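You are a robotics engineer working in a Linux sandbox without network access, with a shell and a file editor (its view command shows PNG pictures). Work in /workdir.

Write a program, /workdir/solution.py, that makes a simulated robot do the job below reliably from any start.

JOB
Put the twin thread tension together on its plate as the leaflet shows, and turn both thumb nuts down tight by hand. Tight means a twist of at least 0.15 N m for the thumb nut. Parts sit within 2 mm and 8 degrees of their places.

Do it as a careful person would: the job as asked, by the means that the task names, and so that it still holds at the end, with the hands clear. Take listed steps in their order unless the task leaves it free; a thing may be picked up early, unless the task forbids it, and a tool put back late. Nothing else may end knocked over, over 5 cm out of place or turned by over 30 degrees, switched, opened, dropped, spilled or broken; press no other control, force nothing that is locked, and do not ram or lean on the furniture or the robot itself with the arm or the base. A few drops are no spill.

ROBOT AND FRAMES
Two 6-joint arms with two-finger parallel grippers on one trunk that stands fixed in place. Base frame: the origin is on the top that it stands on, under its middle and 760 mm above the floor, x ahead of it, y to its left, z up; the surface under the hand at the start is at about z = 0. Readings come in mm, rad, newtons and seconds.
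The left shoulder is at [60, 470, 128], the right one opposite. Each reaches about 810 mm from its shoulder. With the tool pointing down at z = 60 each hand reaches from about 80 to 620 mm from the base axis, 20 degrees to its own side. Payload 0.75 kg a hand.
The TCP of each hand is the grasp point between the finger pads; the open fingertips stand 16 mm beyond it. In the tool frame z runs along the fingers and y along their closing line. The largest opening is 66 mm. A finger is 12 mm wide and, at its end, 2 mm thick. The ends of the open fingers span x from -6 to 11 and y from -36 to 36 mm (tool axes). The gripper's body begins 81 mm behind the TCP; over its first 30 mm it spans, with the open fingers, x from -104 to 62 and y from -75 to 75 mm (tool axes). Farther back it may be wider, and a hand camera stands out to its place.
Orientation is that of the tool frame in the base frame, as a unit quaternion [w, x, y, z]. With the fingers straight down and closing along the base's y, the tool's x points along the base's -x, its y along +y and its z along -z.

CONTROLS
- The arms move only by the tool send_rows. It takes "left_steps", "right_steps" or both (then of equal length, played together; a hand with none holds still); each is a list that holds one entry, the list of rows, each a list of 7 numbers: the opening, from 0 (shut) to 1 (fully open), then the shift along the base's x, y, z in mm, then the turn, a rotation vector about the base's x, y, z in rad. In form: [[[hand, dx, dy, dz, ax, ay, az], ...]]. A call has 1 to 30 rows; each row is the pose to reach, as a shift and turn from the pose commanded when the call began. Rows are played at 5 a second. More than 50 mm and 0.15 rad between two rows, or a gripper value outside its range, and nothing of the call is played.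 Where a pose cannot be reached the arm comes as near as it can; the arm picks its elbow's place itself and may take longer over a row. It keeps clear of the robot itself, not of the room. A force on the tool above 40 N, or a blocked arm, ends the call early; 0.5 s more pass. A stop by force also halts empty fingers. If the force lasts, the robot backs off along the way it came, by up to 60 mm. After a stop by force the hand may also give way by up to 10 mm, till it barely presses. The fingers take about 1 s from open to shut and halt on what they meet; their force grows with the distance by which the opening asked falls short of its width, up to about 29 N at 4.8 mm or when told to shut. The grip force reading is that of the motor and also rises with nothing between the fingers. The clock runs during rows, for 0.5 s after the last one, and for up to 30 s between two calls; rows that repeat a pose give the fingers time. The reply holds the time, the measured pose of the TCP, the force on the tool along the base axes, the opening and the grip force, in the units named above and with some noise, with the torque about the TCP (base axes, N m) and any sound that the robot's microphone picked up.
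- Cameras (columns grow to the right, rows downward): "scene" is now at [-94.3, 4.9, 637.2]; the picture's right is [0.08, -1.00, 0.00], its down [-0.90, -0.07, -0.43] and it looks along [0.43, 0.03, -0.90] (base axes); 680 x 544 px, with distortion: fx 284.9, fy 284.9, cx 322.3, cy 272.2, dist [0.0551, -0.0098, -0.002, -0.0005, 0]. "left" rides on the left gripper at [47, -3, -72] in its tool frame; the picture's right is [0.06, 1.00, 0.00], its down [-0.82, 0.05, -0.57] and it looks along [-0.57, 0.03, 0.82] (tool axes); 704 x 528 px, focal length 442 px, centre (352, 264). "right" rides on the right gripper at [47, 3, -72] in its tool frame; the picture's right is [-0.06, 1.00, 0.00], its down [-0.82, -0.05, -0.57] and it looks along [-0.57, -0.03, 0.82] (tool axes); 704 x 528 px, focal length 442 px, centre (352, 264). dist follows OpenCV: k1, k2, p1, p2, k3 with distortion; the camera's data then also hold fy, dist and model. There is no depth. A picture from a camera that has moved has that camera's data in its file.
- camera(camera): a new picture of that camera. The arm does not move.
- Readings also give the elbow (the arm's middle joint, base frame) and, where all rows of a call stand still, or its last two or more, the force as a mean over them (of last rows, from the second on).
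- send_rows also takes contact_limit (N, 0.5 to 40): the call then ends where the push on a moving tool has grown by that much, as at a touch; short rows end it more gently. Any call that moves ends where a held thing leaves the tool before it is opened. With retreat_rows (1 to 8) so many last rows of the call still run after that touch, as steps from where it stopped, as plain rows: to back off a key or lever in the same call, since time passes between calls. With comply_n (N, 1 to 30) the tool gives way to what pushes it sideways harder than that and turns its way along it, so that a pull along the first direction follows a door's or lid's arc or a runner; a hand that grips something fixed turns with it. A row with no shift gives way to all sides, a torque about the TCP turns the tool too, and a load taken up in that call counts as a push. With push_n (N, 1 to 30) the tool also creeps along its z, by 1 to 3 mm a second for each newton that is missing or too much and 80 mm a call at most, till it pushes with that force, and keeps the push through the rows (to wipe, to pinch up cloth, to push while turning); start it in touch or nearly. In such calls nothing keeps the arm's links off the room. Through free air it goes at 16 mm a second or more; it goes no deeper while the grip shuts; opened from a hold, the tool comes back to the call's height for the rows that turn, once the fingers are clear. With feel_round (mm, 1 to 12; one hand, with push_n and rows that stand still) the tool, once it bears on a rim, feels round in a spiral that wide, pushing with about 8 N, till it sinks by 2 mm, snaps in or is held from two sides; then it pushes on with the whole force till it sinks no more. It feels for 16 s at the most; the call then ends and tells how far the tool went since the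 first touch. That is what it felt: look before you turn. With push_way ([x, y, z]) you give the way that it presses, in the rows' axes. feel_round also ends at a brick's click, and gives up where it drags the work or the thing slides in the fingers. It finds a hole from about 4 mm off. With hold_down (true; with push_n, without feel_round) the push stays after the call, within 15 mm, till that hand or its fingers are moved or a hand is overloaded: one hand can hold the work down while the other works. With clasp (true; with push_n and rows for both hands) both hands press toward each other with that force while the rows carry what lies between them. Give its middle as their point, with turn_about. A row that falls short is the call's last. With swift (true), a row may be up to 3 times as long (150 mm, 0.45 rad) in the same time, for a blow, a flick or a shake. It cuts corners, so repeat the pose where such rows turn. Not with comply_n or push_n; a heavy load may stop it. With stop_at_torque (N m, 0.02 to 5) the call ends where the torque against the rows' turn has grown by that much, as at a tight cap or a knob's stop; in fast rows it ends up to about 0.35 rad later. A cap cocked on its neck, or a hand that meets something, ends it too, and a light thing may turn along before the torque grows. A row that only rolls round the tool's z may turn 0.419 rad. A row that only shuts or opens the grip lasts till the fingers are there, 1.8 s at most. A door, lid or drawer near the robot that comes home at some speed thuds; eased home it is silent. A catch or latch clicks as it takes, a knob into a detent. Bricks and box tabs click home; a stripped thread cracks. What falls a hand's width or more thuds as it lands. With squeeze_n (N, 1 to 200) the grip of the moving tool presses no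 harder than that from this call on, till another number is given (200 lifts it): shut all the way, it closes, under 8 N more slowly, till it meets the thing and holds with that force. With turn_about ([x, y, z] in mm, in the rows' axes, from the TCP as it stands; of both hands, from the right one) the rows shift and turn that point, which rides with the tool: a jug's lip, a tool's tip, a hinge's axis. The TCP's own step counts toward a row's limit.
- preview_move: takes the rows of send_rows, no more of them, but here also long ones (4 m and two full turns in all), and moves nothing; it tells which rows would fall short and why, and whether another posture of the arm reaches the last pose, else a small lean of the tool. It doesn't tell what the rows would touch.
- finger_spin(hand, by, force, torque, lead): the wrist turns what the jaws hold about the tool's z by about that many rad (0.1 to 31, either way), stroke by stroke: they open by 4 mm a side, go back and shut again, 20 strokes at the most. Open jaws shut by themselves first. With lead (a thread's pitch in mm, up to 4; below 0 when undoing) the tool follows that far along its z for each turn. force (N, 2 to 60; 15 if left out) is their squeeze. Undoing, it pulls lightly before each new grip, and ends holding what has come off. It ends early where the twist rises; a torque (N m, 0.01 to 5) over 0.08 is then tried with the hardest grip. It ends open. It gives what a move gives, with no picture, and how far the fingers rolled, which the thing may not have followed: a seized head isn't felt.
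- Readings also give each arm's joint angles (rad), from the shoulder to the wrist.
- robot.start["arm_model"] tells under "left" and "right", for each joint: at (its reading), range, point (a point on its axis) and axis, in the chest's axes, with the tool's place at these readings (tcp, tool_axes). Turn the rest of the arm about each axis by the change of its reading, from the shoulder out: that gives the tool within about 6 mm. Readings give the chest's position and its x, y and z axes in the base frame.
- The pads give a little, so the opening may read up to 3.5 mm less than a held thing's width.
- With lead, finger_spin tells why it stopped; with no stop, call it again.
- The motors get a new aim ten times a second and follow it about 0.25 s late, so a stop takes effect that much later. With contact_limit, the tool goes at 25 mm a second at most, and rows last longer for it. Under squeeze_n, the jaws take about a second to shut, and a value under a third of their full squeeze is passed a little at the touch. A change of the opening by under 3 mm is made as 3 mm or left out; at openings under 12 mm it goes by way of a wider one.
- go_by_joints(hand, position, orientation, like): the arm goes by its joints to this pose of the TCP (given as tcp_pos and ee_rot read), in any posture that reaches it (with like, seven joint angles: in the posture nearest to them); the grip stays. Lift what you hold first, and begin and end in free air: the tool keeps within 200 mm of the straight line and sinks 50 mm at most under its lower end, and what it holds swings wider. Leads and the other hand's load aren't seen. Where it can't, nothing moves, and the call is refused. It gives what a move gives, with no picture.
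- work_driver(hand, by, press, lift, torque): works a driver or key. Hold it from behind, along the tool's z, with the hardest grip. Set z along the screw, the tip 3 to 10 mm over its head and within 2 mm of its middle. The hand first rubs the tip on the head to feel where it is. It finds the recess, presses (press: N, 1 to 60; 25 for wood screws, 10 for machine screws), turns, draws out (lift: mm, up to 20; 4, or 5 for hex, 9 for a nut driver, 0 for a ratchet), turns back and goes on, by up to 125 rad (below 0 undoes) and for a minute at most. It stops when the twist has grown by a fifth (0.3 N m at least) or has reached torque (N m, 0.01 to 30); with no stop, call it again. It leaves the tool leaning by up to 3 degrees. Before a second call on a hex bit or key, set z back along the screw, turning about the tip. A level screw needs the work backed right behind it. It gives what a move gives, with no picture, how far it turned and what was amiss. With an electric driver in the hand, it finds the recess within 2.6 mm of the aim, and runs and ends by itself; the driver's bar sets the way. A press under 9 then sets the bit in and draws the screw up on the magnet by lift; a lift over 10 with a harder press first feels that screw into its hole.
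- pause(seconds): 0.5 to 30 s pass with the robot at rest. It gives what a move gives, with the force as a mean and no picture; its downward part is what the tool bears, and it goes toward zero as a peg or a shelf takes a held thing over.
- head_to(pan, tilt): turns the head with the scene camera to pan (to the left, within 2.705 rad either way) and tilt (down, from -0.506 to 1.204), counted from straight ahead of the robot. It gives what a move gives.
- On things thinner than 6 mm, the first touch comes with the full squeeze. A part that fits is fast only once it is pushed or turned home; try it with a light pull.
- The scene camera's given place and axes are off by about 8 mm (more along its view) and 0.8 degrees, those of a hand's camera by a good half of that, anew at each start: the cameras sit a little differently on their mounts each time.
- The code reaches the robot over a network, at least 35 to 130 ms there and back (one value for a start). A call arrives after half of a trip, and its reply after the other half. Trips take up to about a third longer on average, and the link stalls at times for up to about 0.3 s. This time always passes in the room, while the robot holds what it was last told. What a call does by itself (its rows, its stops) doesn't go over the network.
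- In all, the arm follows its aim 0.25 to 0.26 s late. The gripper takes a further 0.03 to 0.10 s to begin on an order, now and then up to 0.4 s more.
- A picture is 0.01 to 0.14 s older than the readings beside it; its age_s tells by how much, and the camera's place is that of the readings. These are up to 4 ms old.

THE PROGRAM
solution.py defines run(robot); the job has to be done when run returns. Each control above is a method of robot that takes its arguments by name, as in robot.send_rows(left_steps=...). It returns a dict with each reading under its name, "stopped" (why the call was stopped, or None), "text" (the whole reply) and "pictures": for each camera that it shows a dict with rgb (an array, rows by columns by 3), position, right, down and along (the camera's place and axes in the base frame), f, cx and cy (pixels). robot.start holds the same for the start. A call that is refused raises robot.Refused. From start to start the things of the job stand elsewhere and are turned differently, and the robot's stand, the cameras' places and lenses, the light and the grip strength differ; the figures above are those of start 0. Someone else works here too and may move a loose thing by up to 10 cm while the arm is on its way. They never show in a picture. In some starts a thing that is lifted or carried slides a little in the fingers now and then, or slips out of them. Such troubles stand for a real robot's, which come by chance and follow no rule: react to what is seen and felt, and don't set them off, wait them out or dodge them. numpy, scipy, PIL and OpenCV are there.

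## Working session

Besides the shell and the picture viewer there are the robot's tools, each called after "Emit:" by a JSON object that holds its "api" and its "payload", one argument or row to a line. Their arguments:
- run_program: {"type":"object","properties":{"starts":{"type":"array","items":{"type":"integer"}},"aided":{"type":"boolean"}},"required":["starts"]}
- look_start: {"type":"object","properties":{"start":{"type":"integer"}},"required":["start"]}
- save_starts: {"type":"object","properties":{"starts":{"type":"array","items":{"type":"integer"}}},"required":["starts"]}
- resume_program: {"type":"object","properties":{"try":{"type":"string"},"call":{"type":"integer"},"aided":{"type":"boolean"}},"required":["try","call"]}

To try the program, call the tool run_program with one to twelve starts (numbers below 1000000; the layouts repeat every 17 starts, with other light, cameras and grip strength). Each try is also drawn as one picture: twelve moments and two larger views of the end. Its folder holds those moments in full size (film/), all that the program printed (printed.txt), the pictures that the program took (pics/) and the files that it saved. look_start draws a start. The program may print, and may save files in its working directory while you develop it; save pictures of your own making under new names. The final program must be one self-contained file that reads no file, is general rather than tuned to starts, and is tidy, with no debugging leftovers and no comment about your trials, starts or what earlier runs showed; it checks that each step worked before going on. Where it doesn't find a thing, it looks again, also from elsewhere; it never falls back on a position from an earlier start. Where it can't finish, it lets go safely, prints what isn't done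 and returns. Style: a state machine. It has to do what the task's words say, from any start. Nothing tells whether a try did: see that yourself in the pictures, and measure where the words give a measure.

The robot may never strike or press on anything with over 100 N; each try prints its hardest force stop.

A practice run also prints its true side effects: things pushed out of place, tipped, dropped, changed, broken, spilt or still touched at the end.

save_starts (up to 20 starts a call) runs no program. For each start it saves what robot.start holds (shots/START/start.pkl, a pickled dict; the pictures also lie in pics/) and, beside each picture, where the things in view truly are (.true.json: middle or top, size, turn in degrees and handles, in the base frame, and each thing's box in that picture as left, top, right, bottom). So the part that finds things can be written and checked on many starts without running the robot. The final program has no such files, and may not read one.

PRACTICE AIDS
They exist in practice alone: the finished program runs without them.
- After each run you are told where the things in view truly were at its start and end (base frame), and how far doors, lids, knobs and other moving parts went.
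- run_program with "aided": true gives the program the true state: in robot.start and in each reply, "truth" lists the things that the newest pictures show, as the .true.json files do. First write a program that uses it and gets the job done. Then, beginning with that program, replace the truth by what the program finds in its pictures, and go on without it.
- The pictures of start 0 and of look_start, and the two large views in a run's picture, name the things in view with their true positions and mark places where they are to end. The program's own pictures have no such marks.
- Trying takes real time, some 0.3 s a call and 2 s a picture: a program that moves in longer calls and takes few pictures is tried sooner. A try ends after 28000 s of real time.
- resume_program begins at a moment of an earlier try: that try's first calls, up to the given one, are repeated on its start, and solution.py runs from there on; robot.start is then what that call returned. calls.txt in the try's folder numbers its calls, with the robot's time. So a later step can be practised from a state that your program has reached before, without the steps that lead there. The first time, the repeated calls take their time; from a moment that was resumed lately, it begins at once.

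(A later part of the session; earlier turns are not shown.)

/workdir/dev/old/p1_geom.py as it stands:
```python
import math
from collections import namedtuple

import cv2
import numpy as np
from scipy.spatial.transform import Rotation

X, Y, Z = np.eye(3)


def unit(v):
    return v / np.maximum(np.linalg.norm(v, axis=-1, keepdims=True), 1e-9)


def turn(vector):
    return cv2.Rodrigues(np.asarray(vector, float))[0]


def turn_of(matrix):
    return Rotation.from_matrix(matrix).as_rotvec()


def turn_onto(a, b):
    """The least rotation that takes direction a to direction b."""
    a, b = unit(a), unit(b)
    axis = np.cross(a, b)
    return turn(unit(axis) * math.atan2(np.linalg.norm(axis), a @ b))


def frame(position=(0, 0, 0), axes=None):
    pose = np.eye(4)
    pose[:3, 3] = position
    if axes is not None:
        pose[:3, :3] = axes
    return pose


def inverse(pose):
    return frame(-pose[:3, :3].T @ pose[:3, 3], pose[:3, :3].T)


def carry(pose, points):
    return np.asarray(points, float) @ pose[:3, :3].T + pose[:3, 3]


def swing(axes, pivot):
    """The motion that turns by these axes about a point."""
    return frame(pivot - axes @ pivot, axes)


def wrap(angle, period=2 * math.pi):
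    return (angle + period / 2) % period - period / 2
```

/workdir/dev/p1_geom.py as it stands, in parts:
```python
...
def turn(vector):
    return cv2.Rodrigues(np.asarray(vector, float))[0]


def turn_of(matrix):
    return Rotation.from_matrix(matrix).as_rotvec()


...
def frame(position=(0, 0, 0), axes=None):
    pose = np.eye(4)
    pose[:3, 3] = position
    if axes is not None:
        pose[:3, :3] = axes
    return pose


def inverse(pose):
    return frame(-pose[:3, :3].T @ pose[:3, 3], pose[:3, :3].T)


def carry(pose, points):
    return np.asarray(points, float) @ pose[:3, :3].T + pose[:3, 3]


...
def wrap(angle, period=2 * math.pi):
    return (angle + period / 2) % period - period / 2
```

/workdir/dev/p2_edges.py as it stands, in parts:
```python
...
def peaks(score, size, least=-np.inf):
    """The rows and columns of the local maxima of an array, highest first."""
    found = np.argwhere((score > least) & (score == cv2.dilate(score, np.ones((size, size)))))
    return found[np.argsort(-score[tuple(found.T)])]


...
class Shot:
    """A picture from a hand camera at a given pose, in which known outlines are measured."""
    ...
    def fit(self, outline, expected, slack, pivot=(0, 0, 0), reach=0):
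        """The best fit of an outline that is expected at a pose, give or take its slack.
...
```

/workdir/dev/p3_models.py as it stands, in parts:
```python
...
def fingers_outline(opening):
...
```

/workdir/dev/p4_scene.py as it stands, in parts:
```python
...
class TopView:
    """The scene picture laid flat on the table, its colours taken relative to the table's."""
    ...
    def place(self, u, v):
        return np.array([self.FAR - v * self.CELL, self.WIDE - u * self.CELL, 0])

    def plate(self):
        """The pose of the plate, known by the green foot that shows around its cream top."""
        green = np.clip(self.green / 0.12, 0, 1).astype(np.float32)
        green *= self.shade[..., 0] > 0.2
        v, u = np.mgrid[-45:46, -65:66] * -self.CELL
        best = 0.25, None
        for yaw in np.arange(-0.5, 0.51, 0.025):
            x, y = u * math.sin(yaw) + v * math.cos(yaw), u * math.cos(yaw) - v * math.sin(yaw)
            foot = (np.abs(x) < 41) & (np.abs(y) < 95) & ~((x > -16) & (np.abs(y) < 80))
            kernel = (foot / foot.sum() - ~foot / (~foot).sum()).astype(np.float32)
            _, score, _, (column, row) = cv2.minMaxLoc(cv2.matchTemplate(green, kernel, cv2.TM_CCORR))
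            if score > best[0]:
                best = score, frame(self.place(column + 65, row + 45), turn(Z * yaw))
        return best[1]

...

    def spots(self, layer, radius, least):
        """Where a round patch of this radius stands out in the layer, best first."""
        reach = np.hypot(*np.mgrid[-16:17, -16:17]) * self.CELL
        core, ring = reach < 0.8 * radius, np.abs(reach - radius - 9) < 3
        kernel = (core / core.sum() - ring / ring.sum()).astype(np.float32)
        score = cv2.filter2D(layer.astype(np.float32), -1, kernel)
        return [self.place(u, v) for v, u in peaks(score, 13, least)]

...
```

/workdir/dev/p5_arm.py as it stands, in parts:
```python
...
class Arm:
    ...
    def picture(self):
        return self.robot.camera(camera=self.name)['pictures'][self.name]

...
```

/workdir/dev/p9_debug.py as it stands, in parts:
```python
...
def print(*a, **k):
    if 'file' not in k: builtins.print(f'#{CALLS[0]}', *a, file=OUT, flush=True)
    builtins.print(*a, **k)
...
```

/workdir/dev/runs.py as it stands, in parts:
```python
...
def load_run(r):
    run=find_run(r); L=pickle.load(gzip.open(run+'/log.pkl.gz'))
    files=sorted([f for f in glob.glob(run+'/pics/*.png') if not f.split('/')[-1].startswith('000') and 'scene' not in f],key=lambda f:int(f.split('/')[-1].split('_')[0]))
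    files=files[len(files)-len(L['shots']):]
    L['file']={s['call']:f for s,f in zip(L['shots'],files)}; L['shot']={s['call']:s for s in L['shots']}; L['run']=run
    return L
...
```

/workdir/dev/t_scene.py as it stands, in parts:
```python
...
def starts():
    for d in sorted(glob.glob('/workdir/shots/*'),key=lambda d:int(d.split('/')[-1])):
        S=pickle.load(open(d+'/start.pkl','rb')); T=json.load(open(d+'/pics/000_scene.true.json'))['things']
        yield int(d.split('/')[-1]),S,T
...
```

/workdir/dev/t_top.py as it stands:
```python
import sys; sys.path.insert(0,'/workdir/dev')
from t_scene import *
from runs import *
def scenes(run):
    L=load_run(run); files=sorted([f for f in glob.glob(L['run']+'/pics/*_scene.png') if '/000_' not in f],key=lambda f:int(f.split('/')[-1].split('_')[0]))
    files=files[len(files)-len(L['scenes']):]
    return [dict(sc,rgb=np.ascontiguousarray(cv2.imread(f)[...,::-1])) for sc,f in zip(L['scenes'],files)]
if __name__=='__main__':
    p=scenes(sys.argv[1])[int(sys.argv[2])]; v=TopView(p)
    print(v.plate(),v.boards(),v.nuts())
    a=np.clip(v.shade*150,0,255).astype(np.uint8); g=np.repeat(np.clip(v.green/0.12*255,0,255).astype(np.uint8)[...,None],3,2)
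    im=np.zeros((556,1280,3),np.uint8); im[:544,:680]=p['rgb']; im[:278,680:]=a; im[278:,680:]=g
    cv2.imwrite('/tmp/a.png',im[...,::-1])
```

View /tmp/a.png

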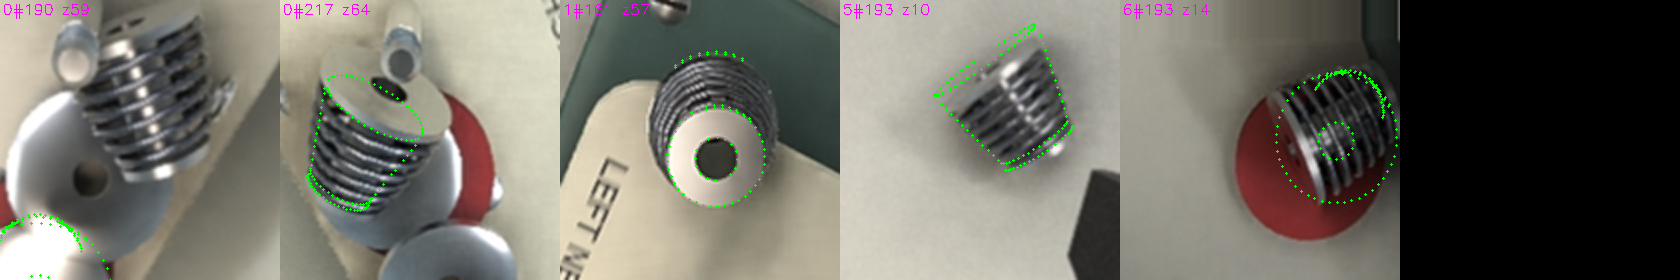

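```bash
cd /workdir; python - <<'E'
p='/workdir/dev/p4_scene.py'; s=open(p).read()
a=s.index('    def plate('); b=s.index('    def spots(')
s=s[:a]+'''    def matches(self, layer, shape, yaws, least):
        """The poses at which a shape, given as a test of (x, y), stands out in the layer, best first."""
        v, u = np.mgrid[-48:49, -56:57] * -self.CELL
        scores = []
        for yaw in yaws:
            inside = shape(u * math.sin(yaw) + v * math.cos(yaw), u * math.cos(yaw) - v * math.sin(yaw))
            kernel = inside / inside.sum() - ~inside / (~inside).sum()
            scores.append(cv2.filter2D(layer.astype(np.float32), -1, kernel.astype(np.float32)))
        best = np.argmax(scores, axis=0)
        return [frame(self.place(u, v), turn(Z * yaws[best[v, u]]))
                for v, u in peaks(np.max(scores, axis=0), 61, least)]

    def plates(self):
        """The plate is known by the green foot that shows around its cream top."""
        def foot(x, y):
            return (np.abs(x) < 41) & (np.abs(y) < 95) & ~((x > -16) & (np.abs(y) < 80))

        green = np.clip(self.green / 0.12, 0, 1) * (self.shade[..., 0] > 0.2)
        return self.matches(green, foot, np.arange(-20, 21) * 0.025, 0.25)

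    def boards(self):
        """The peg boards are known as squares of wood."""
        return self.matches(self.warm > 0.16, lambda x, y: np.maximum(np.abs(x), np.abs(y)) < 63,
                            np.arange(-31, 32) * 0.025, 0.55)

'''+s[b:]
s+='''
    def free_place(self, near):
        """The nearest place with bare table all around it."""
        window = np.ones((45, 45))
        even = cv2.morphologyEx(self.shade, cv2.MORPH_GRADIENT, window).max(axis=2) < 0.2
        distance = np.linalg.norm(self.places - near, axis=2) + 1000 * ~(even & (self.shade[..., 1] > 0.6))
        return self.place(*np.unravel_index(distance.argmin(), distance.shape)[::-1])
'''
open(p,'w').write(s)
E
cat > /tmp/t.py <<'E'
import sys; sys.path.insert(0,'/workdir/dev')
from t_top import *
from t_fit import *
t0=time.time()
for n,S,T in starts():
    v=TopView(S['pictures']['scene']); B=[t for t in T if t['name']=='peg board']; out=[]
    for b in v.boards():
        t=min(B,key=lambda t:np.linalg.norm(np.array(t['centre'])[:2]-b[:2,3])); key=[k for k in t if 'turn' in k or 'yaw' in k][0]
        out.append((int(np.linalg.norm(np.array(t['centre'])[:2]-b[:2,3])),round(math.degrees(wrap(math.atan2(b[1,0],b[0,0])-math.radians(t[key]),math.pi/2)),1)))
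    print(n,len(B),out,len(v.plates()),end=' | ')
print(time.time()-t0)
for r in sorted(glob.glob('/workdir/runs/01[89]_*')):
    sc=scenes(r.split('/')[-1]); vs=[TopView(p) for p in sc[::3]]
    print(r[-11:],[len(v.boards()) for v in vs],len(vs[0].plates()),vs[0].free_place((150,200,10))[:2],vs[0].free_place((150,-200,10))[:2])
for r in sorted(glob.glob('/workdir/runs/018_*')):
    L=load_run(r.split('/')[-1]); out=[]
    for f in L['fits']:
        if f['tag'].endswith('survey'):
            s=L['shot'][f['call']]; m0=[x for x in L['shots'] if x['arm']==s['arm']][0]['mount']
            g=Shot(picture(L,f['call']),m0).fit(lambda eye: fingers_outline(s['width']),np.eye(4),(6,6,0.03),reach=70)
            m=inverse(g.pose)@m0; d=m@inverse(s['mount']); out.append((round(float(g.share),2),np.round(carry(d,(3,0,16))-(3,0,16),2),round(float(np.linalg.norm(turn_of(d[:3,:3]))*57.3),2)))
    print(r[-11:],out)
E
python /tmp/t.py
```

```text
0 2 [(6, 0.3), (8, 1.8), (19, -0.9), (21, -0.9), (23, -0.9), (21, -0.9), (22, -0.9), (24, -0.9), (22, -0.9), (24, -0.9), (25, -0.9)] 1 | 1 2 [(18, -0.2), (17, -0.2), (16, -0.2), (20, -0.2), (19, -0.2), (18, -0.2), (14, 0.4), (14, 0.4), (16, 0.4), (16, 0.4), (16, 0.4), (18, 0.4), (18, 0.4)] 1 | 2 2 [(33, 1.2), (29, 1.8)] 1 | 3 2 [(8, 1.0), (14, 0.0), (13, 0.0)] 1 | 4 2 [(5, 0.3), (2, 0.3), (2, 0.3), (3, 0.8), (5, -2.0), (3, 0.8), (5, 0.8)] 1 | 5 2 [(26, 0.5), (21, 1.5)] 1 | 6 2 [(18, 1.0), (18, 1.0), (17, 1.0), (18, 1.0), (18, 1.0), (15, 1.0), (15, -1.8), (16, -1.8), (17, -1.8), (13, 1.0), (13, -1.8), (14, -1.8), (15, -1.8), (11, 1.0), (11, 1.0), (12, 1.0), (13, 1.0)] 1 | 7 2 [(3, 0.1), (9, -2.1)] 1 | 8 2 [(13, -1.1), (11, -1.1), (4, 1.6)] 1 | 9 2 [(12, -1.8), (11, -1.8), (12, -1.8), (14, -1.8), (13, -1.8), (14, -1.8), (15, -1.8), (15, -2.9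), (14, -2.9), (14, -2.9), (17, -2.9), (16, -2.9), (16, -2.9)] 1 | 10 2 [(7, 0.2), (7, 0.1)] 1 | 11 2 [(26, 0.3), (21, -0.4)] 1 | 12 2 [(17, 0.1), (18, -1.4), (16, 0.1), (17, 0.1), (20, 0.1), (24, 2.9), (28, 2.9), (26, 2.9), (24, 2.9)] 1 | 13 2 [(9, -0.3), (8, 0.7)] 1 | 14 2 [(8, 0.3), (9, 0.3), (9, 0.3), (9, 0.3), (13, 0.2), (13, 0.2), (11, 0.2), (10, 0.2), (12, 0.2), (15, 0.2)] 1 | 15 2 [(11, 0.4), (9, 1.8), (16, 2.6), (14, 2.6)] 1 | 16 2 [(5, 0.2), (5, 0.2), (7, 0.2), (7, 0.2), (7, 0.2), (8, 0.2), (9, 0.2), (4, 0.6), (2, -0.8), (4, -0.8), (2, -0.8), (1, 0.6), (5, -0.8), (3, 0.6)] 1 | 102 2 [(5, -0.9), (5, -0.9), (4, -0.9), (3, -0.9), (5, 0.3), (7, -1.1), (7, 0.3), (8, 0.3), (6, 0.3), (4, 0.3)] 1 | 103 2 [(8, 0.4), (13, -0.2), (11, -0.2)] 1 | 104 2 [(19, -0.3), (25, -1.0)] 1 | 105 2 [(11, 0.0), (8, -0.5)] 1 | 106 2 [(10, 0.3), (12, -2.0)] 1 | 107 2 [(11, 0.0), (11, 0.0), (13, 1.5), (14, 0.5), (16, 0.5), (16, 0.5), (18, 0.5), (15, 0.5), (17, 0.5)] 1 | 108 2 [(17, -0.4), (15, -1.8), (16, 1.0)] 1 | 109 2 [(5, 0.1), (5, -2.1), (6, -2.1), (3, -2.1), (5, -2.1)] 1 | 110 2 [(5, 0.3), (5, 1.6)] 1 | 111 2 [(10, 0.0), (8, 1.0)] 1 | 112 2 [(4, 0.2), (3, 0.1), (3, 0.1)] 1 | 113 2 [(10, 0.3), (5, -0.4), (6, -1.8)] 1 | 114 2 [(17, 0.0), (15, 0.0), (14, 0.0), (10, -1.4), (10, -1.4), (12, -1.4)] 1 | 115 2 [(12, -0.8), (14, -0.3)] 1 | 116 2 [(12, 0.3), (13, 0.2), (13, 0.2)] 1 | 117 2 [(11, 2.6), (5, 0.4), (6, 0.4), (8, 0.4), (8, 0.4)] 1 | 118 2 [(7, 0.2), (7, 0.2), (7, 0.2), (9, 0.2), (9, 0.2), (9, 0.2), (11, 0.2), (11, 0.2), (11, 0.2), (2, 0.6), (6, 0.6), (4, -0.8), (2, -0.8), (6, 0.6), (5, -0.8), (3, -0.8), (3, 0.6), (6, 0.6)] 1 | 127 2 [(11, -1.1), (15, 1.6), (17, 1.6), (18, 1.6)] 1 | 144 2 [(12, -1.1), (13, -1.1), (13, 1.6), (13, 1.6), (15, 1.6), (15, 1.6), (15, 1.6)] 1 | 161 2 [(15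, 0.3), (19, 1.6), (19, 1.6)] 1 | 40.75787377357483
018_start17 [2, 2, 2, 2] 1 [ 90. 200.] [ 122. -214.]
018_start18 [2, 2, 2, 3] 1 [190. 256.] [ 134. -126.]
018_start19 [3] 1 [130. 200.] [ 150. -200.]
018_start20 [3, 4, 3, 3] 1 [116. 212.] [ 122. -156.]
018_start21 [2, 3, 3, 2] 1 [136. 142.] [ 116. -248.]
018_start22 [5, 6, 7, 7] 1 [150. 200.] [ 150. -200.]
018_start24 [2, 2, 2, 3] 1 [ 62. 190.] [ 130. -144.]
018_start28 [4, 2, 2, 5] 1 [ 90. 228.] [ 132. -134.]
018_start29 [2, 4, 4, 12] 1 [124. 174.] [ 150. -200.]
018_start30 [2, 2, 2, 2] 1 [130. 192.] [ 150. -200.]
018_start31 [5, 4, 5, 4] 1 [218. 168.] [  84. -214.]
/018_start4 [5, 6, 7, 6] 1 [134. 142.] [ 118. -240.]
/019_start0 [9, 13, 12, 12, 9, 12, 13] 1 [ 70. 200.] [ 104. -212.]
/019_start1 [12, 13, 12, 13, 14, 13, 14] 1 [182. 248.] [ 120. -116.]
/019_start3 [4, 2, 2, 2, 2, 2] 1 [118. 188.] [ 132. -144.]
/019_start5 [2, 2, 2, 2, 2, 2, 2] 1 [150. 200.] [ 150. -200.]
/019_start6 [18, 21, 19, 20, 18, 19, 20] 1 [246. 218.] [  70. -220.]
/019_start7 [2, 2, 2, 2, 2, 2, 2] 1 [ 82. 200.] [ 138. -146.]
018_start17 [(1.0, array([ 0.  ,  0.01, -0.02]), 0.02), (0.98, array([ 0.  ,  0.  , -0.02]), 0.02)]
018_start18 [(1.0, array([0.01, 0.01, 0.  ]), 0.03), (1.0, array([ 0.01,  0.01, -0.  ]), 0.06)]
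018_start19 [(0.89, array([-0.  ,  0.03,  0.06]), 0.08)]
018_start20 [(1.0, array([0.  , 0.02, 0.01]), 0.03), (0.99, array([-0.02,  0.01, -0.02]), 0.06)]
018_start21 [(1.0, array([ 0.01, -0.  , -0.03]), 0.05), (1.0, array([ 0.01,  0.01, -0.02]), 0.02)]
018_start22 [(0.99, array([-0.01,  0.01,  0.  ]), 0.03), (1.0, array([ 0.  , -0.01, -0.  ]), 0.04)]
018_start24 [(0.62, array([  3.04,   3.65, -10.58]), 1.36), (1.0, array([ 0.01,  0.  , -0.02]), 0.03)]
018_start28 [(1.0, array([-0.  ,  0.01, -0.01]), 0.02), (1.0, array([ 0.  ,  0.02, -0.02]), 0.03)]
018_start29 [(1.0, array([ 0.01,  0.01, -0.  ]), 0.04), (1.0, array([ 0.  , -0.02, -0.02]), 0.03)]
018_start30 [(1.0, array([0.  , 0.01, 0.  ]), 0.02), (0.99, array([-0.  , -0.01, -0.08]), 0.09)]
018_start31 [(1.0, array([ 0.  ,  0.  , -0.02]), 0.01), (1.0, array([ 0.02,  0.01, -0.04]), 0.05)]
/018_start4 [(1.0, array([ 0.  ,  0.01, -0.01]), 0.04), (1.0, array([ 0.01,  0.02, -0.03]), 0.03)]
```

```bash
cd /workdir/dev && ls -la . old && cat build.sh && wc -l p*.py && cat p1_geom.py p2_edges.py
```

```text
.:
total 1280
drwxr-xr-x 3 agent agent    4096 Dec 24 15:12 .
drwxr-xr-x 7 agent agent    4096 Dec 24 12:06 ..
-rwxr-xr-x 1 agent agent     184 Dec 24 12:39 build.sh
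-rw-r--r-- 1 agent agent    1813 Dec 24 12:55 calib.py
-rw-r--r-- 1 agent agent     401 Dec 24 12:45 common.py
-rw-r--r-- 1 agent agent    1142 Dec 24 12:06 e1.py
-rw-r--r-- 1 agent agent    1542 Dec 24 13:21 e10.py
-rw-r--r-- 1 agent agent    1258 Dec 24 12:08 e2.py
-rw-r--r-- 1 agent agent    1029 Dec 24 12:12 e3.py
-rw-r--r-- 1 agent agent    1656 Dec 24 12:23 e4.py
-rw-r--r-- 1 agent agent    5767 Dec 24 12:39 e5.py
-rw-r--r-- 1 agent agent    2726 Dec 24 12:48 e6.py
-rw-r--r-- 1 agent agent    6319 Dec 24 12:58 e7.py
-rw-r--r-- 1 agent agent    1793 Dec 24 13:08 e8.py
-rw-r--r-- 1 agent agent    2034 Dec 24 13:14 e9.py
-rw-r--r-- 1 agent agent    1096 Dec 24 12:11 kin.py
-rw-r--r-- 1 agent agent    1445 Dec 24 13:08 mkresume.py
-rw-r--r-- 1 agent agent    1076 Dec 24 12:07 mont.py
drwxr-xr-x 3 agent agent    4096 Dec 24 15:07 old
-rw-r--r-- 1 agent agent    1195 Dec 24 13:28 p1_geom.py
-rw-r--r-- 1 agent agent   12673 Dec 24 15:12 p2_edges.py
-rw-r--r-- 1 agent agent    5673 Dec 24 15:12 p3_models.py
-rw-r--r-- 1 agent agent    4212 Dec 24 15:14 p4_scene.py
-rw-r--r-- 1 agent agent   10766 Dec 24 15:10 p5_arm.py
-rw-r--r-- 1 agent agent   16610 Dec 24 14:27 p7_job.py
-rw-r--r-- 1 agent agent    5557 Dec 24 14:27 p9_debug.py
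-rw-r--r-- 1 agent agent    1432 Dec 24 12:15 plot.py
-rw-r--r-- 1 agent agent 1093368 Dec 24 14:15 r_state.py
-rw-r--r-- 1 agent agent    2643 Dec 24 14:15 resume.py
-rw-r--r-- 1 agent agent     837 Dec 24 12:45 runs.py
-rw-r--r-- 1 agent agent    1218 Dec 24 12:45 show.py
-rw-r--r-- 1 agent agent    1602 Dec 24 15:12 t_drop.py
-rw-r--r-- 1 agent agent    1401 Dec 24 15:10 t_fit.py
-rw-r--r-- 1 agent agent    1025 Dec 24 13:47 t_scene.py
-rw-r--r-- 1 agent agent     805 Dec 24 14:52 t_top.py
-rwxr-xr-x 1 agent agent     268 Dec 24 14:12 tr.sh
-rw-r--r-- 1 agent agent     739 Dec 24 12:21 viz.py
-rw-r--r-- 1 agent agent    1663 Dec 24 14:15 x1.py
-rw-r--r-- 1 agent agent    2542 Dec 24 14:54 x2.py
-rw-r--r-- 1 agent agent    3155 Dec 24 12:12 xlib.py

old:
total 132
drwxr-xr-x 3 agent agent  4096 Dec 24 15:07 .
drwxr-xr-x 3 agent agent  4096 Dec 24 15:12 ..
-rw-r--r-- 1 agent agent  1165 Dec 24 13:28 p1_geom.py
-rw-r--r-- 1 agent agent 11546 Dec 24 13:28 p2_edges.py
-rw-r--r-- 1 agent agent 12220 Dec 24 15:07 p2_edges_018.py
-rw-r--r-- 1 agent agent  4235 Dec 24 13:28 p3_models.py
-rw-r--r-- 1 agent agent  4610 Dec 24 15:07 p3_models_018.py
-rw-r--r-- 1 agent agent  3873 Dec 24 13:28 p4_scene.py
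-rw-r--r-- 1 agent agent  3926 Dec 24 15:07 p4_scene_018.py
-rw-r--r-- 1 agent agent  8745 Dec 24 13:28 p5_arm.py
-rw-r--r-- 1 agent agent 10695 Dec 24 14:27 p5_arm_016.py
-rw-r--r-- 1 agent agent 15977 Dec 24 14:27 p7_job_016.py
-rw-r--r-- 1 agent agent 16610 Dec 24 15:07 p7_job_018.py
-rw-r--r-- 1 agent agent  3178 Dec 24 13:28 p9_debug.py
-rw-r--r-- 1 agent agent  1432 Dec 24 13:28 plot.py
drwxr-xr-x 2 agent agent  4096 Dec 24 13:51 v14
#!/bin/bash
cd /workdir/dev; cat p1_geom.py p2_edges.py p3_models.py p4_scene.py p5_arm.py "$@" > ../solution.py; python -c "import ast;ast.parse(open('/workdir/solution.py').read())"
   53 p1_geom.py
  241 p2_edges.py
  119 p3_models.py
   76 p4_scene.py
  228 p5_arm.py
  366 p7_job.py
   94 p9_debug.py
   25 plot.py
 1202 total
import math
from collections import namedtuple
from functools import partial

import cv2
import numpy as np
from scipy.spatial.transform import Rotation

X, Y, Z = np.eye(3)


def unit(v):
    return v / np.maximum(np.linalg.norm(v, axis=-1, keepdims=True), 1e-9)


def turn(vector):
    return cv2.Rodrigues(np.asarray(vector, float))[0]


def turn_of(matrix):
    return Rotation.from_matrix(matrix).as_rotvec()


def turn_onto(a, b):
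    """The least rotation that takes direction a to direction b."""
    a, b = unit(a), unit(b)
    axis = np.cross(a, b)
    return turn(unit(axis) * math.atan2(np.linalg.norm(axis), a @ b))


def frame(position=(0, 0, 0), axes=None):
    pose = np.eye(4)
    pose[:3, 3] = position
    if axes is not None:
        pose[:3, :3] = axes
    return pose


def inverse(pose):
    return frame(-pose[:3, :3].T @ pose[:3, 3], pose[:3, :3].T)


def carry(pose, points):
    return np.asarray(points, float) @ pose[:3, :3].T + pose[:3, 3]


def swing(axes, pivot):
    """The motion that turns by these axes about a point."""
    return frame(pivot - axes @ pivot, axes)


def wrap(angle, period=2 * math.pi):
    return (angle + period / 2) % period - period / 2


# ---------------------------------------------------------------- outlines
# An outline is an array with a row for each edge point: place (3), tangent (3, anticlockwise as
# the eye sees it), the radius of the rounding, and the tint (3) by which inside exceeds outside.

def edge_points(points, tangents, tint, radius=0.0):
    rows = np.zeros((len(points), 10))
    rows[:, :3], rows[:, 3:6], rows[:, 6], rows[:, 7:] = points, tangents, radius, tint
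    return rows


def edge_line(a, b, tint, radius=0.0, step=2.0):
    a, b = np.array(a, float), np.array(b, float)
    count = max(1, int(np.linalg.norm(b - a) / step))
    share = (np.arange(count) + 0.5) / count
    return edge_points(a + share[:, None] * (b - a), unit(b - a), tint, radius)


def edge_circle(centre, radius, tint, count=48):
    angle = np.arange(count) * 2 * math.pi / count
    out = np.stack([np.cos(angle), np.sin(angle), 0 * angle], axis=1)
    return edge_points(centre + radius * out, np.cross(Z, out), tint)


def faces_eye(rows, eye, slope=0.0):
    """How squarely the wall under each level edge point faces the eye."""
    wall = unit(np.cross(rows[:, 3:6], Z) + slope * Z)
    return np.sum(wall * unit(eye - rows[:, :3]), axis=1)


def edge_lathe(foot, profile, eye, tint, count=48):
    """The silhouette of a turned shape about the z axis; its profile lists (radius, height)."""
    rings = [edge_circle(foot + height * Z, radius, tint, count) for radius, height in profile]
    reach, rows = eye - foot, []
    fronts = [np.full(count, reach[2] < profile[0][1])]
    for ring, (low, bottom), (high, top) in zip(rings, profile, profile[1:]):
        slope = (low - high) / (top - bottom)
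        fronts.append(faces_eye(ring, eye, slope) > 0)
        graze = (low - slope * (reach[2] - bottom)) / max(math.hypot(reach[0], reach[1]), 1e-6)
        for side in (1, -1) if abs(graze) < 0.97 and top - bottom > 6 else ():
            out = turn(Z * (math.atan2(reach[1], reach[0]) + side * math.acos(graze))) @ X
            ends = [foot + low * out + bottom * Z, foot + high * out + top * Z]
            rows.append(edge_line(*ends[::side], tint, step=1.5))
    fronts.append(np.full(count, reach[2] > profile[-1][1]))
    for ring, below, above in zip(rings, fronts, fronts[1:]):
        ring[below, 3:6] *= -1
        rows.append(ring[below != above])
    return np.vstack(rows)


def edge_slab(half, corner, bottom, top, eye, tint, bevel=0.0, step=2.5):
    """The silhouette of a level slab with rounded corners."""
    a, b = half[0] - corner, half[1] - corner
    hubs = np.array([[a, b, 0], [-a, b, 0], [-a, -b, 0], [a, -b, 0]])
    arc = edge_circle(np.zeros(3), corner - bevel, tint, 4 * max(1, round(corner / 1.6)))
    rows = []
    for k, quarter in enumerate(np.split(arc, 4)):
        quarter[:, :3] += hubs[k]
        out = (corner - bevel) * (turn(Z * k * math.pi / 2) @ Y)
        rows += [quarter, edge_line(hubs[k] + out, hubs[(k + 1) % 4] + out, tint, step=step)]
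    rows = np.vstack(rows)
    rows[:, 2], rows[:, 6] = top - bevel, bevel
    rows[faces_eye(rows, eye) > 0, 2] = bottom + bevel
    return rows


def at_height(points, eye, height):
    """Where the lines of sight through these points cross a level plane."""
    share = (height - eye[2]) / (points[:, 2] - eye[2])
    return eye + share[:, None] * (points - eye)


def behind_post(points, eye, foot, radius, height):
    """Which points an upright cylinder hides."""
    hidden = np.zeros(len(points), bool)
    for level in foot[2] + np.linspace(0, height, 2 + int(height / 3)):
        near = np.linalg.norm(at_height(points, eye, level)[:, :2] - foot[:2], axis=1) < radius
        hidden |= near & (points[:, 2] < level + 0.5)
    return hidden


# ---------------------------------------------------------------- fitting outlines to pictures

FAINT_EDGE = 3.0
Fit = namedtuple('Fit', 'pose share score')


def peaks(score, size, least=-np.inf):
    """The rows and columns of the local maxima of an array, highest first."""
    found = np.argwhere((score > least) & (score == cv2.dilate(score, np.ones((size, size)))))
    return found[np.argsort(-score[tuple(found.T)])]


def camera_pose(picture):
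    axes = np.array([picture['right'], picture['down'], picture['along']], float).T
    return frame(picture['position'], turn(turn_of(axes)))


class Shot:
    """A picture from a hand camera at a given pose, in which known outlines are measured."""

    def __init__(self, picture, camera):
        self.rgb, self.camera, self.f = picture['rgb'].astype(np.float32), camera, picture['f']
        self.centre = np.array([picture['cx'], picture['cy']]) - 0.5
        self.blocked = np.zeros(self.rgb.shape[:2], bool)
        self.gain = 200 / max(np.percentile(self.rgb[::4, ::4, 1], 85), 40)

    def project(self, seen):
        return self.f * seen[:, :2] / np.maximum(seen[:, 2:], 1) + self.centre

    def ray(self, pixel):
        return self.camera[:3, :3] @ (*(pixel - self.centre), self.f)

    def region(self, points, margin=1):
        """The mask of what the hull of these points covers, with a margin in pixels."""
        pixels = self.project(carry(inverse(self.camera), points))
        hull = cv2.convexHull(np.clip(pixels, -4000, 4000).astype(np.int32))
        mask = cv2.fillConvexPoly(np.zeros(self.blocked.shape, np.uint8), hull, 1)
        return cv2.polylines(mask, [hull], True, 1, 2 * margin) > 0

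    def block(self, points):
        """Leaves what the hull of these points covers out of all fits."""
        self.blocked |= self.region(points, 5)

    def grain(self, mask):
        """The share of a region that is finely textured."""
        swings = cv2.morphologyEx(self.rgb[..., 1] * self.gain, cv2.MORPH_GRADIENT, np.ones((5, 5)))
        return np.sum(swings[mask] > 45) / max(mask.sum(), 1)

    def clear(self, pixels, border=3):
        height, width = self.blocked.shape
        u, v = np.round(pixels[..., 0]).astype(int), np.round(pixels[..., 1]).astype(int)
        inside = (u >= border) & (u < width - border) & (v >= border) & (v < height - border)
        return inside & ~self.blocked[np.clip(v, 0, height - 1), np.clip(u, 0, width - 1)]

    def colours(self, pixels):
        return cv2.remap(self.rgb, pixels.astype(np.float32), None, cv2.INTER_LINEAR,
                         borderMode=cv2.BORDER_REPLICATE)

    def lay(self, outline, pose):
        """An outline's points in the camera's frame, their pixels, outward normals and tints."""
        pose = inverse(self.camera) @ pose
        rows = outline(inverse(pose)[:3, 3])
        points = carry(pose, rows[:, :3])
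        out = unit(np.cross(points, rows[:, 3:6] @ pose[:3, :3].T))
        points = points + rows[:, 6:7] * out
        return points, self.project(points), unit(out[:, :2]), rows[:, 7:]

    def steps(self, pixels, normals, tints, reach):
        """The offset and strength of the best edge along each normal; no tint means any."""
        along = np.arange(-reach - 1.5, reach + 1.6, 0.5)
        line = pixels[:, None] + along[:, None] * normals[:, None]
        across = normals[:, None, ::-1] * (1.2, -1.2)
        profile = sum(self.colours(line + k * across) for k in (-1, 0, 1)) * self.gain / 3
        drop = profile[:, :-4] - profile[:, 4:]
        strength = np.where(tints.any(axis=1)[:, None], np.einsum('nsc,nc->ns', drop, tints),
                            np.linalg.norm(drop, axis=2) / 1.7)
        before, here, after = strength[:, :-2], strength[:, 1:-1], strength[:, 2:]
        crests = (here >= before) & (here > after) & self.clear(line[:, 3:-3])
        liking = np.sqrt(np.maximum(here, 0)) * crests * np.exp(-0.7 * (along[3:-3] / reach) ** 2)
        best = np.arange(len(pixels)), liking.argmax(axis=1)
        bend = np.minimum(before[best] - 2 * here[best] + after[best], -1e-6)
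        offset = along[3:-3][best[1]] + np.clip(0.25 * (before[best] - after[best]) / bend, -0.3, 0.3)
        return offset, np.where(liking[best] > 0, here[best], 0)

    def refine(self, outline, pose, expected, slack, pivot, reaches):
        """Draws an outline from pose onto the nearest edges, held to expected by its slack."""
        stiffness = np.diag(np.repeat(slack, (2, 1, 3)) ** -2.0)
        for reach in reaches:
            points, pixels, normals, tints = self.lay(outline, pose)
            seen = self.clear(pixels)
            if seen.sum() < 8:
                return Fit(pose, 0.0, 0.0)
            points, pixels, normals = points[seen], pixels[seen], normals[seen]
            offset, strength = self.steps(pixels, normals, tints[seen], reach)
            trust = np.clip((strength - FAINT_EDGE) / 25, 0, 1)
            pull = np.column_stack([normals * self.f, np.sum(normals * (self.centre - pixels), axis=1)])
            pull = pull / points[:, 2:] @ self.camera[:3, :3].T
            slope = np.hstack([pull, np.cross(carry(self.camera, points) - pivot, pull)])
            gone = pose @ inverse(expected)
            gone = np.concatenate([carry(gone, pivot) - pivot, turn_of(gone[:3, :3])])
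            step = np.zeros(6)
            for scale in np.geomspace(reach, max(reach / 4, 0.7), 5):
                weight = trust / (1 + ((offset - slope @ step) / scale) ** 2) ** 2
                step = np.linalg.solve(slope.T * weight @ slope + stiffness,
                                       slope.T * weight @ offset - stiffness @ gone)
            pose = frame(step[:3]) @ swing(turn(step[3:]), pivot) @ pose
        miss = np.abs(offset - slope @ step)
        share = np.mean((miss < 1.2) & (strength > FAINT_EDGE + 2))
        strain = gone @ stiffness @ gone
        return Fit(pose, share * (strain < 40), np.sum(np.sqrt(trust) * np.exp(-miss ** 2)) - 0.2 * strain)

    def fit(self, outline, expected, slack, pivot=(0, 0, 0), reach=0):
        """The best fit of an outline that is expected at a pose, give or take its slack.

        The slack is (mm aside, mm in height, rad about the pivot). With a reach (pixels), the
        outline is also sought that far from where it is expected."""
        dice = np.random.default_rng(0)

        def near(pose, aside, height, twist):
            return [frame(a * (aside, aside, height)) @ pose @ swing(turn(twist * b), pivot)
                    for a, b in [np.zeros((2, 3)), *dice.normal(size=(12, 2, 3))]]

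        def refined(starts, reaches):
            return [self.refine(outline, start, expected, slack, carry(expected, pivot), reaches)
                    for start in starts]

        starts = near(expected, *np.multiply(slack, 0.6))
        starts = self.search(outline, starts, reach) if reach else starts
        fits = refined(starts + [expected], (12, 9, 6, 4, 2.5, 2)) + refined([expected], (3, 2.5, 2))
        best = max(fits, key=lambda fit: fit.score)
        return max(refined(near(best.pose, 0.3, 0.3, 0.5 * slack[2]), (6, 4, 2.5, 2, 2)) + [best],
                   key=lambda fit: fit.score)

    def search(self, outline, poses, reach):
        """Slides the outline at each pose over the picture; returns poses at which it matches."""
        small = cv2.GaussianBlur(cv2.resize(self.rgb, None, fx=0.25, fy=0.25,
                                            interpolation=cv2.INTER_AREA), (0, 0), 0.8)
        span = int(reach / 4)
        slopes = np.stack([cv2.Sobel(small, -1, 1, 0), cv2.Sobel(small, -1, 0, 1)]) * self.gain / 8
        slopes[:, self.blocked[2::4, 2::4]] = 0
        slopes = np.pad(slopes, ((0, 0), (2 * span, 2 * span), (2 * span, 2 * span), (0, 0)))
        ranks = []
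        for pose in poses:
            _, pixels, normals, tints = self.lay(outline, pose)
            score = np.zeros((2 * span + 1,) * 2, np.float32)
            cells = np.round((pixels - 1.5) / 4).astype(int) + span
            for (u, v), normal, tint in zip(cells, normals.tolist(), tints.astype(np.float32)):
                patch = slopes[:, max(v, 0):v + 2 * span + 1, max(u, 0):u + 2 * span + 1]
                if min(u, v) >= 0 and patch.shape[1:3] == score.shape:
                    drop = -normal[0] * patch[0] - normal[1] * patch[1]
                    match = drop @ tint if tint.any() else np.linalg.norm(drop, axis=2) / 1.7
                    score += match / (np.abs(match) + 5)
            middle = np.median(pixels, axis=0)
            ranks.append([])
            for v, u in peaks(score, 5)[:5]:
                shift = turn_onto(self.ray(middle), self.ray(middle + 4 * (np.array([u, v]) - span)))
                ranks[-1].append((score[v, u], swing(shift, self.camera[:3, 3]) @ pose))
        best = sorted((rank[0] for rank in ranks[1:]), key=lambda item: -item[0])[:7]
        return [pose for _, pose in ranks[0] + best]
```

```bash
cd /workdir/dev && cat p3_models.py p4_scene.py
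```

```text
# ---------------------------------------------------------------- the shapes of things (mm)

ANY, DARK, RED, BLUE = (0, 0, 0), (-0.33, -0.33, -0.33), (0.2, -1, 0), (-0.6, -0.5, 0.2)
CREAM, GREEN, WOOD = (0.9, 0.3, -0.5), (-0.7, -0.2, 0), (0.7, 0, -0.9)
STEEL, CHROME = (-0.9, -0.3, 0.6), (-0.7, 0, 0.7)

SLAB_TOP, THREAD_START, STUD_TIP, STUD_RADIUS, STUD_APART = 45.8, 76.3, 88.4, 2.95, 72
PEG_SEAT, PEG_APART, HOLE_RADIUS = 22, 70, 3.5
FINGERTIP, PINCH_X, FULL_OPENING = 16, 3.4, 66

Kind = namedtuple('Kind', 'name radius height')
PAD, DISC = Kind('felt pad', 17, 4), Kind('tension disc', 15, 4)
SPRING, NUT = Kind('tension spring', 12, 22), Kind('thumb nut', 14.5, 15)
LEAFLET_ORDER = (PAD, DISC, DISC, SPRING, NUT)
PEGS = [np.array([x * PEG_APART / 2, y * PEG_APART / 2, PEG_SEAT]) for x in (1, -1) for y in (1, -1)]


def stud_foot(side):
    return np.array([0, side * STUD_APART / 2, SLAB_TOP])


def near_arc(centre, radius, eye, count=48):
    """The half of a level rim that is seen over its own wall."""
    rim = edge_circle(centre, radius, ANY, count)
    return rim[faces_eye(rim, eye) > 0.15]


def part_outline(kind, eye, foot=np.zeros(3)):
    """The edges of a part whose axis runs along z and whose underside has its middle at foot."""
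    top = foot + kind.height * Z
    above, below = unit(eye - top)[2] > 0.4, unit(eye - foot)[2] < -0.4
    if kind is NUT:
        rows = [edge_lathe(foot, ((14.4, 0), (14.5, 10.7), (13, 15)), eye, BLUE, 64)]
        rows += [near_arc(top, 13.15, eye, 64)] * int(above)
    elif kind is PAD:
        rows = [edge_lathe(foot, ((kind.radius, 0), (kind.radius, kind.height)), eye, RED)]
    elif kind is DISC:
        rows = [edge_circle(top - 0.9 * Z, kind.radius, ANY), near_arc(foot + 0.55 * Z, kind.radius, eye)]
    elif above:
        rows = [edge_circle(top, 8.05, ANY, 40), near_arc(top - 1.7 * Z, 8.05, eye, 40),
                near_arc(foot + 1.6 * Z, kind.radius, eye), near_arc(foot, kind.radius, eye)]
    else:
        rows = [edge_lathe(foot, ((12, 0), (12, 1.6), (8.05, 20.3), (8.05, 22)), eye, ANY),
                near_arc(foot, kind.radius, eye), near_arc(top - 1.7 * Z, 8.05, eye, 40)]
    if below or above and kind is not NUT:
        rows.append(edge_circle(top if above else foot, HOLE_RADIUS, ANY, 16))
    return np.vstack(rows)


def attitudes(kind):
    """The ways in which a part may come to rest: upright, on its side or upside down."""
    lying = [turn(Z * k * math.pi / 4) @ turn(Y * math.pi / 2) for k in range(8)]
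    return [np.eye(3)] + (lying + [turn(Y * math.pi)] if kind in (SPRING, NUT) else [])


def part_hull(kind):
    ring = edge_circle(np.zeros(3), kind.radius, ANY, 16)[:, :3]
    return np.vstack([ring, ring * (0.7 if kind is SPRING else 1) + kind.height * Z])


def coil_match(shot, pose):
    """How well the textured patch in a picture matches the coils of a spring at this pose."""
    hull = carry(pose, part_hull(SPRING))
    nearer_end = min(np.split(hull, 2), key=lambda ring: np.linalg.norm(ring.mean(axis=0) - shot.camera[:3, 3]))
    coils = shot.region(hull) & ~shot.region(nearer_end)
    return shot.grain(coils) - shot.grain(shot.region(hull, 12) & ~coils)


def unhidden(rows, eye, parts):
    """The edge points that none of these (kind, foot) parts hides."""
    for kind, foot in parts:
        rows = rows[~behind_post(rows[:, :3], eye, foot, kind.radius + 1.5, kind.height)]
    return rows


def board_outline(eye, parts=()):
    board = unhidden(edge_slab((62, 62), 1.51, 0, 8, eye, WOOD, 1.5, 3), eye, parts)
    return np.vstack([board] + [part_outline(kind, eye, foot) for kind, foot in parts])


def plate_outline(eye, parts=()):
    face = edge_slab((33.8, 74.85), 12.25, SLAB_TOP - 4.4, SLAB_TOP, eye, CREAM)
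    below = np.abs(at_height(face[:, :3], eye, 8)[:, :2])
    face = face[(face[:, 2] > SLAB_TOP - 1) | (below < (38, 93)).all(axis=1)]
    base = edge_slab((39.7, 94.6), 1.51, 0, 8, eye, GREEN, 1.5, 3.5)
    base = base[(np.abs(at_height(base[:, :3], eye, SLAB_TOP)[:, :2]) > (36, 77)).any(axis=1)]
    rows = [face, base, edge_circle((0, 0, SLAB_TOP + 0.7), 4.5, STEEL, 20)]
    for side in (1, -1):
        axis = stud_foot(side) - SLAB_TOP * Z
        shank = edge_lathe(axis, ((STUD_RADIUS, SLAB_TOP), (STUD_RADIUS, THREAD_START)), eye, DARK, 16)
        thread = edge_lathe(axis, ((STUD_RADIUS, THREAD_START), (STUD_RADIUS, STUD_TIP - 1.5)), eye, STEEL, 24)
        rows += [shank[shank[:, 2] < THREAD_START - 1], thread]
    return unhidden(np.vstack(rows), eye, parts)


def finger_corners(opening, side, rise=0):
    """The corners of a finger's section at this height over its tip, in the tool frame."""
    tip = np.array([[8.33, -0.05, 0], [8.33, 1.85, 0], [-1.47, 1.85, 0], [-1.47, -0.11, 0]])
    flare = np.array([[0.199, 0.103, -1], [0.199, 0.443, -1], [-0.366, 0.443, -1], [-0.366, 0.103, -1]])
    return (tip + rise * flare + (0, opening / 2, FINGERTIP)) * (1, side, 1)


def fingers_outline(opening):
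    rows = []
    for side in (1, -1):
        tip, low, high, higher = (finger_corners(opening, side, rise) for rise in (0, 1.5, 22, 50))
        end = (tip[0] + 0.12 * (tip[3] - tip[0]), tip[3] + 0.08 * (tip[0] - tip[3]))
        for ends in ((high[1], low[1]), end, (low[3], higher[3])):
            rows.append(edge_line(*ends[::side], DARK, step=0.7))
    return np.vstack(rows)


def hand_points(opening):
    """Points on the fingers and on the gripper's body, in the tool frame."""
    fingers = [finger_corners(opening, side, rise) for side in (1, -1) for rise in range(0, 81, 10)]
    body = np.mgrid[-104:62:9j, -75:75:9j, -111:-81:2j].reshape(3, -1).T
    return np.vstack(fingers + [body])


# ---------------------------------------------------------------- the table from the scene camera

class TopView:
    """The scene picture laid flat on the table, its colours taken relative to the table's."""
    CELL, FAR, NEAR, WIDE, LEVEL = 2.0, 480, -76, 600, 10

    def __init__(self, picture):
        xs, ys = np.meshgrid(np.arange(self.FAR, self.NEAR, -self.CELL),
                             np.arange(self.WIDE, -self.WIDE, -self.CELL), indexing='ij')
        self.places = np.dstack([xs, ys, np.full_like(xs, self.LEVEL)])
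        self.eye = np.array(picture['position'], float)
        axes = np.array([picture['right'], picture['down'], picture['along']])
        lens = np.array([[picture['f'], 0, picture['cx'] - 0.5],
                         [0, picture.get('fy', picture['f']), picture['cy'] - 0.5], [0, 0, 1]])
        pixels = cv2.projectPoints((self.places - self.eye).reshape(-1, 3) @ axes.T, np.zeros(3),
                                   np.zeros(3), lens, np.array(picture.get('dist', np.zeros(5))))[0]
        flat = cv2.remap(picture['rgb'], pixels.reshape(xs.shape + (2,)).astype(np.float32), None,
                         cv2.INTER_LINEAR).astype(np.float32)
        table = np.median(flat[(np.abs(xs - 200) < 140) & (np.abs(ys) < 320)], axis=0)
        self.shade = cv2.GaussianBlur(flat, (0, 0), 1) / table + 0.03
        red, green, blue = self.shade.transpose(2, 0, 1)
        self.warm = (red - blue) / (red + blue)
        self.green = (green - red) / (green + red)
        self.blue = (blue - green) / (blue + green)

    def place(self, u, v):
        return np.array([self.FAR - v * self.CELL, self.WIDE - u * self.CELL, 0])

    def matches(self, layer, shape, yaws, least):
        """The poses at which a shape, given as a test of (x, y), stands out in the layer, best first."""
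        v, u = np.mgrid[-48:49, -56:57] * -self.CELL
        scores = []
        for yaw in yaws:
            inside = shape(u * math.sin(yaw) + v * math.cos(yaw), u * math.cos(yaw) - v * math.sin(yaw))
            kernel = inside / inside.sum() - ~inside / (~inside).sum()
            scores.append(cv2.filter2D(layer.astype(np.float32), -1, kernel.astype(np.float32)))
        best = np.argmax(scores, axis=0)
        return [frame(self.place(u, v), turn(Z * yaws[best[v, u]]))
                for v, u in peaks(np.max(scores, axis=0), 61, least)]

    def plates(self):
        """The plate is known by the green foot that shows around its cream top."""
        def foot(x, y):
            return (np.abs(x) < 41) & (np.abs(y) < 95) & ~((x > -16) & (np.abs(y) < 80))

        green = np.clip(self.green / 0.12, 0, 1) * (self.shade[..., 0] > 0.2)
        return self.matches(green, foot, np.arange(-20, 21) * 0.025, 0.25)

    def boards(self):
        """The peg boards are known as squares of wood."""
        return self.matches(self.warm > 0.16, lambda x, y: np.maximum(np.abs(x), np.abs(y)) < 63,
                            np.arange(-31, 32) * 0.025, 0.55)

    def spots(self, layer, radius, least):
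        """Where a round patch of this radius stands out in the layer, best first."""
        reach = np.hypot(*np.mgrid[-16:17, -16:17]) * self.CELL
        core, ring = reach < 0.8 * radius, np.abs(reach - radius - 9) < 3
        kernel = (core / core.sum() - ring / ring.sum()).astype(np.float32)
        score = cv2.filter2D(layer.astype(np.float32), -1, kernel)
        return [self.place(u, v) for v, u in peaks(score, 13, least)]

    def changes(self, earlier):
        return self.spots(np.clip(np.abs(self.shade - earlier.shade).max(axis=2) * 3, 0, 1), 14, 0.12)

    def nuts(self):
        dark = np.clip((0.82 - self.shade[..., 0]) * 4, 0, 1) * (self.shade[..., 2] > 0.27)
        return self.spots(np.clip(self.blue / 0.1, 0, 1) * dark, 14, 0.4)

    def free_place(self, near):
        """The nearest place with bare table all around it."""
        window = np.ones((45, 45))
        even = cv2.morphologyEx(self.shade, cv2.MORPH_GRADIENT, window).max(axis=2) < 0.2
        distance = np.linalg.norm(self.places - near, axis=2) + 1000 * ~(even & (self.shade[..., 1] > 0.6))
        return self.place(*np.unravel_index(distance.argmin(), distance.shape)[::-1])
```

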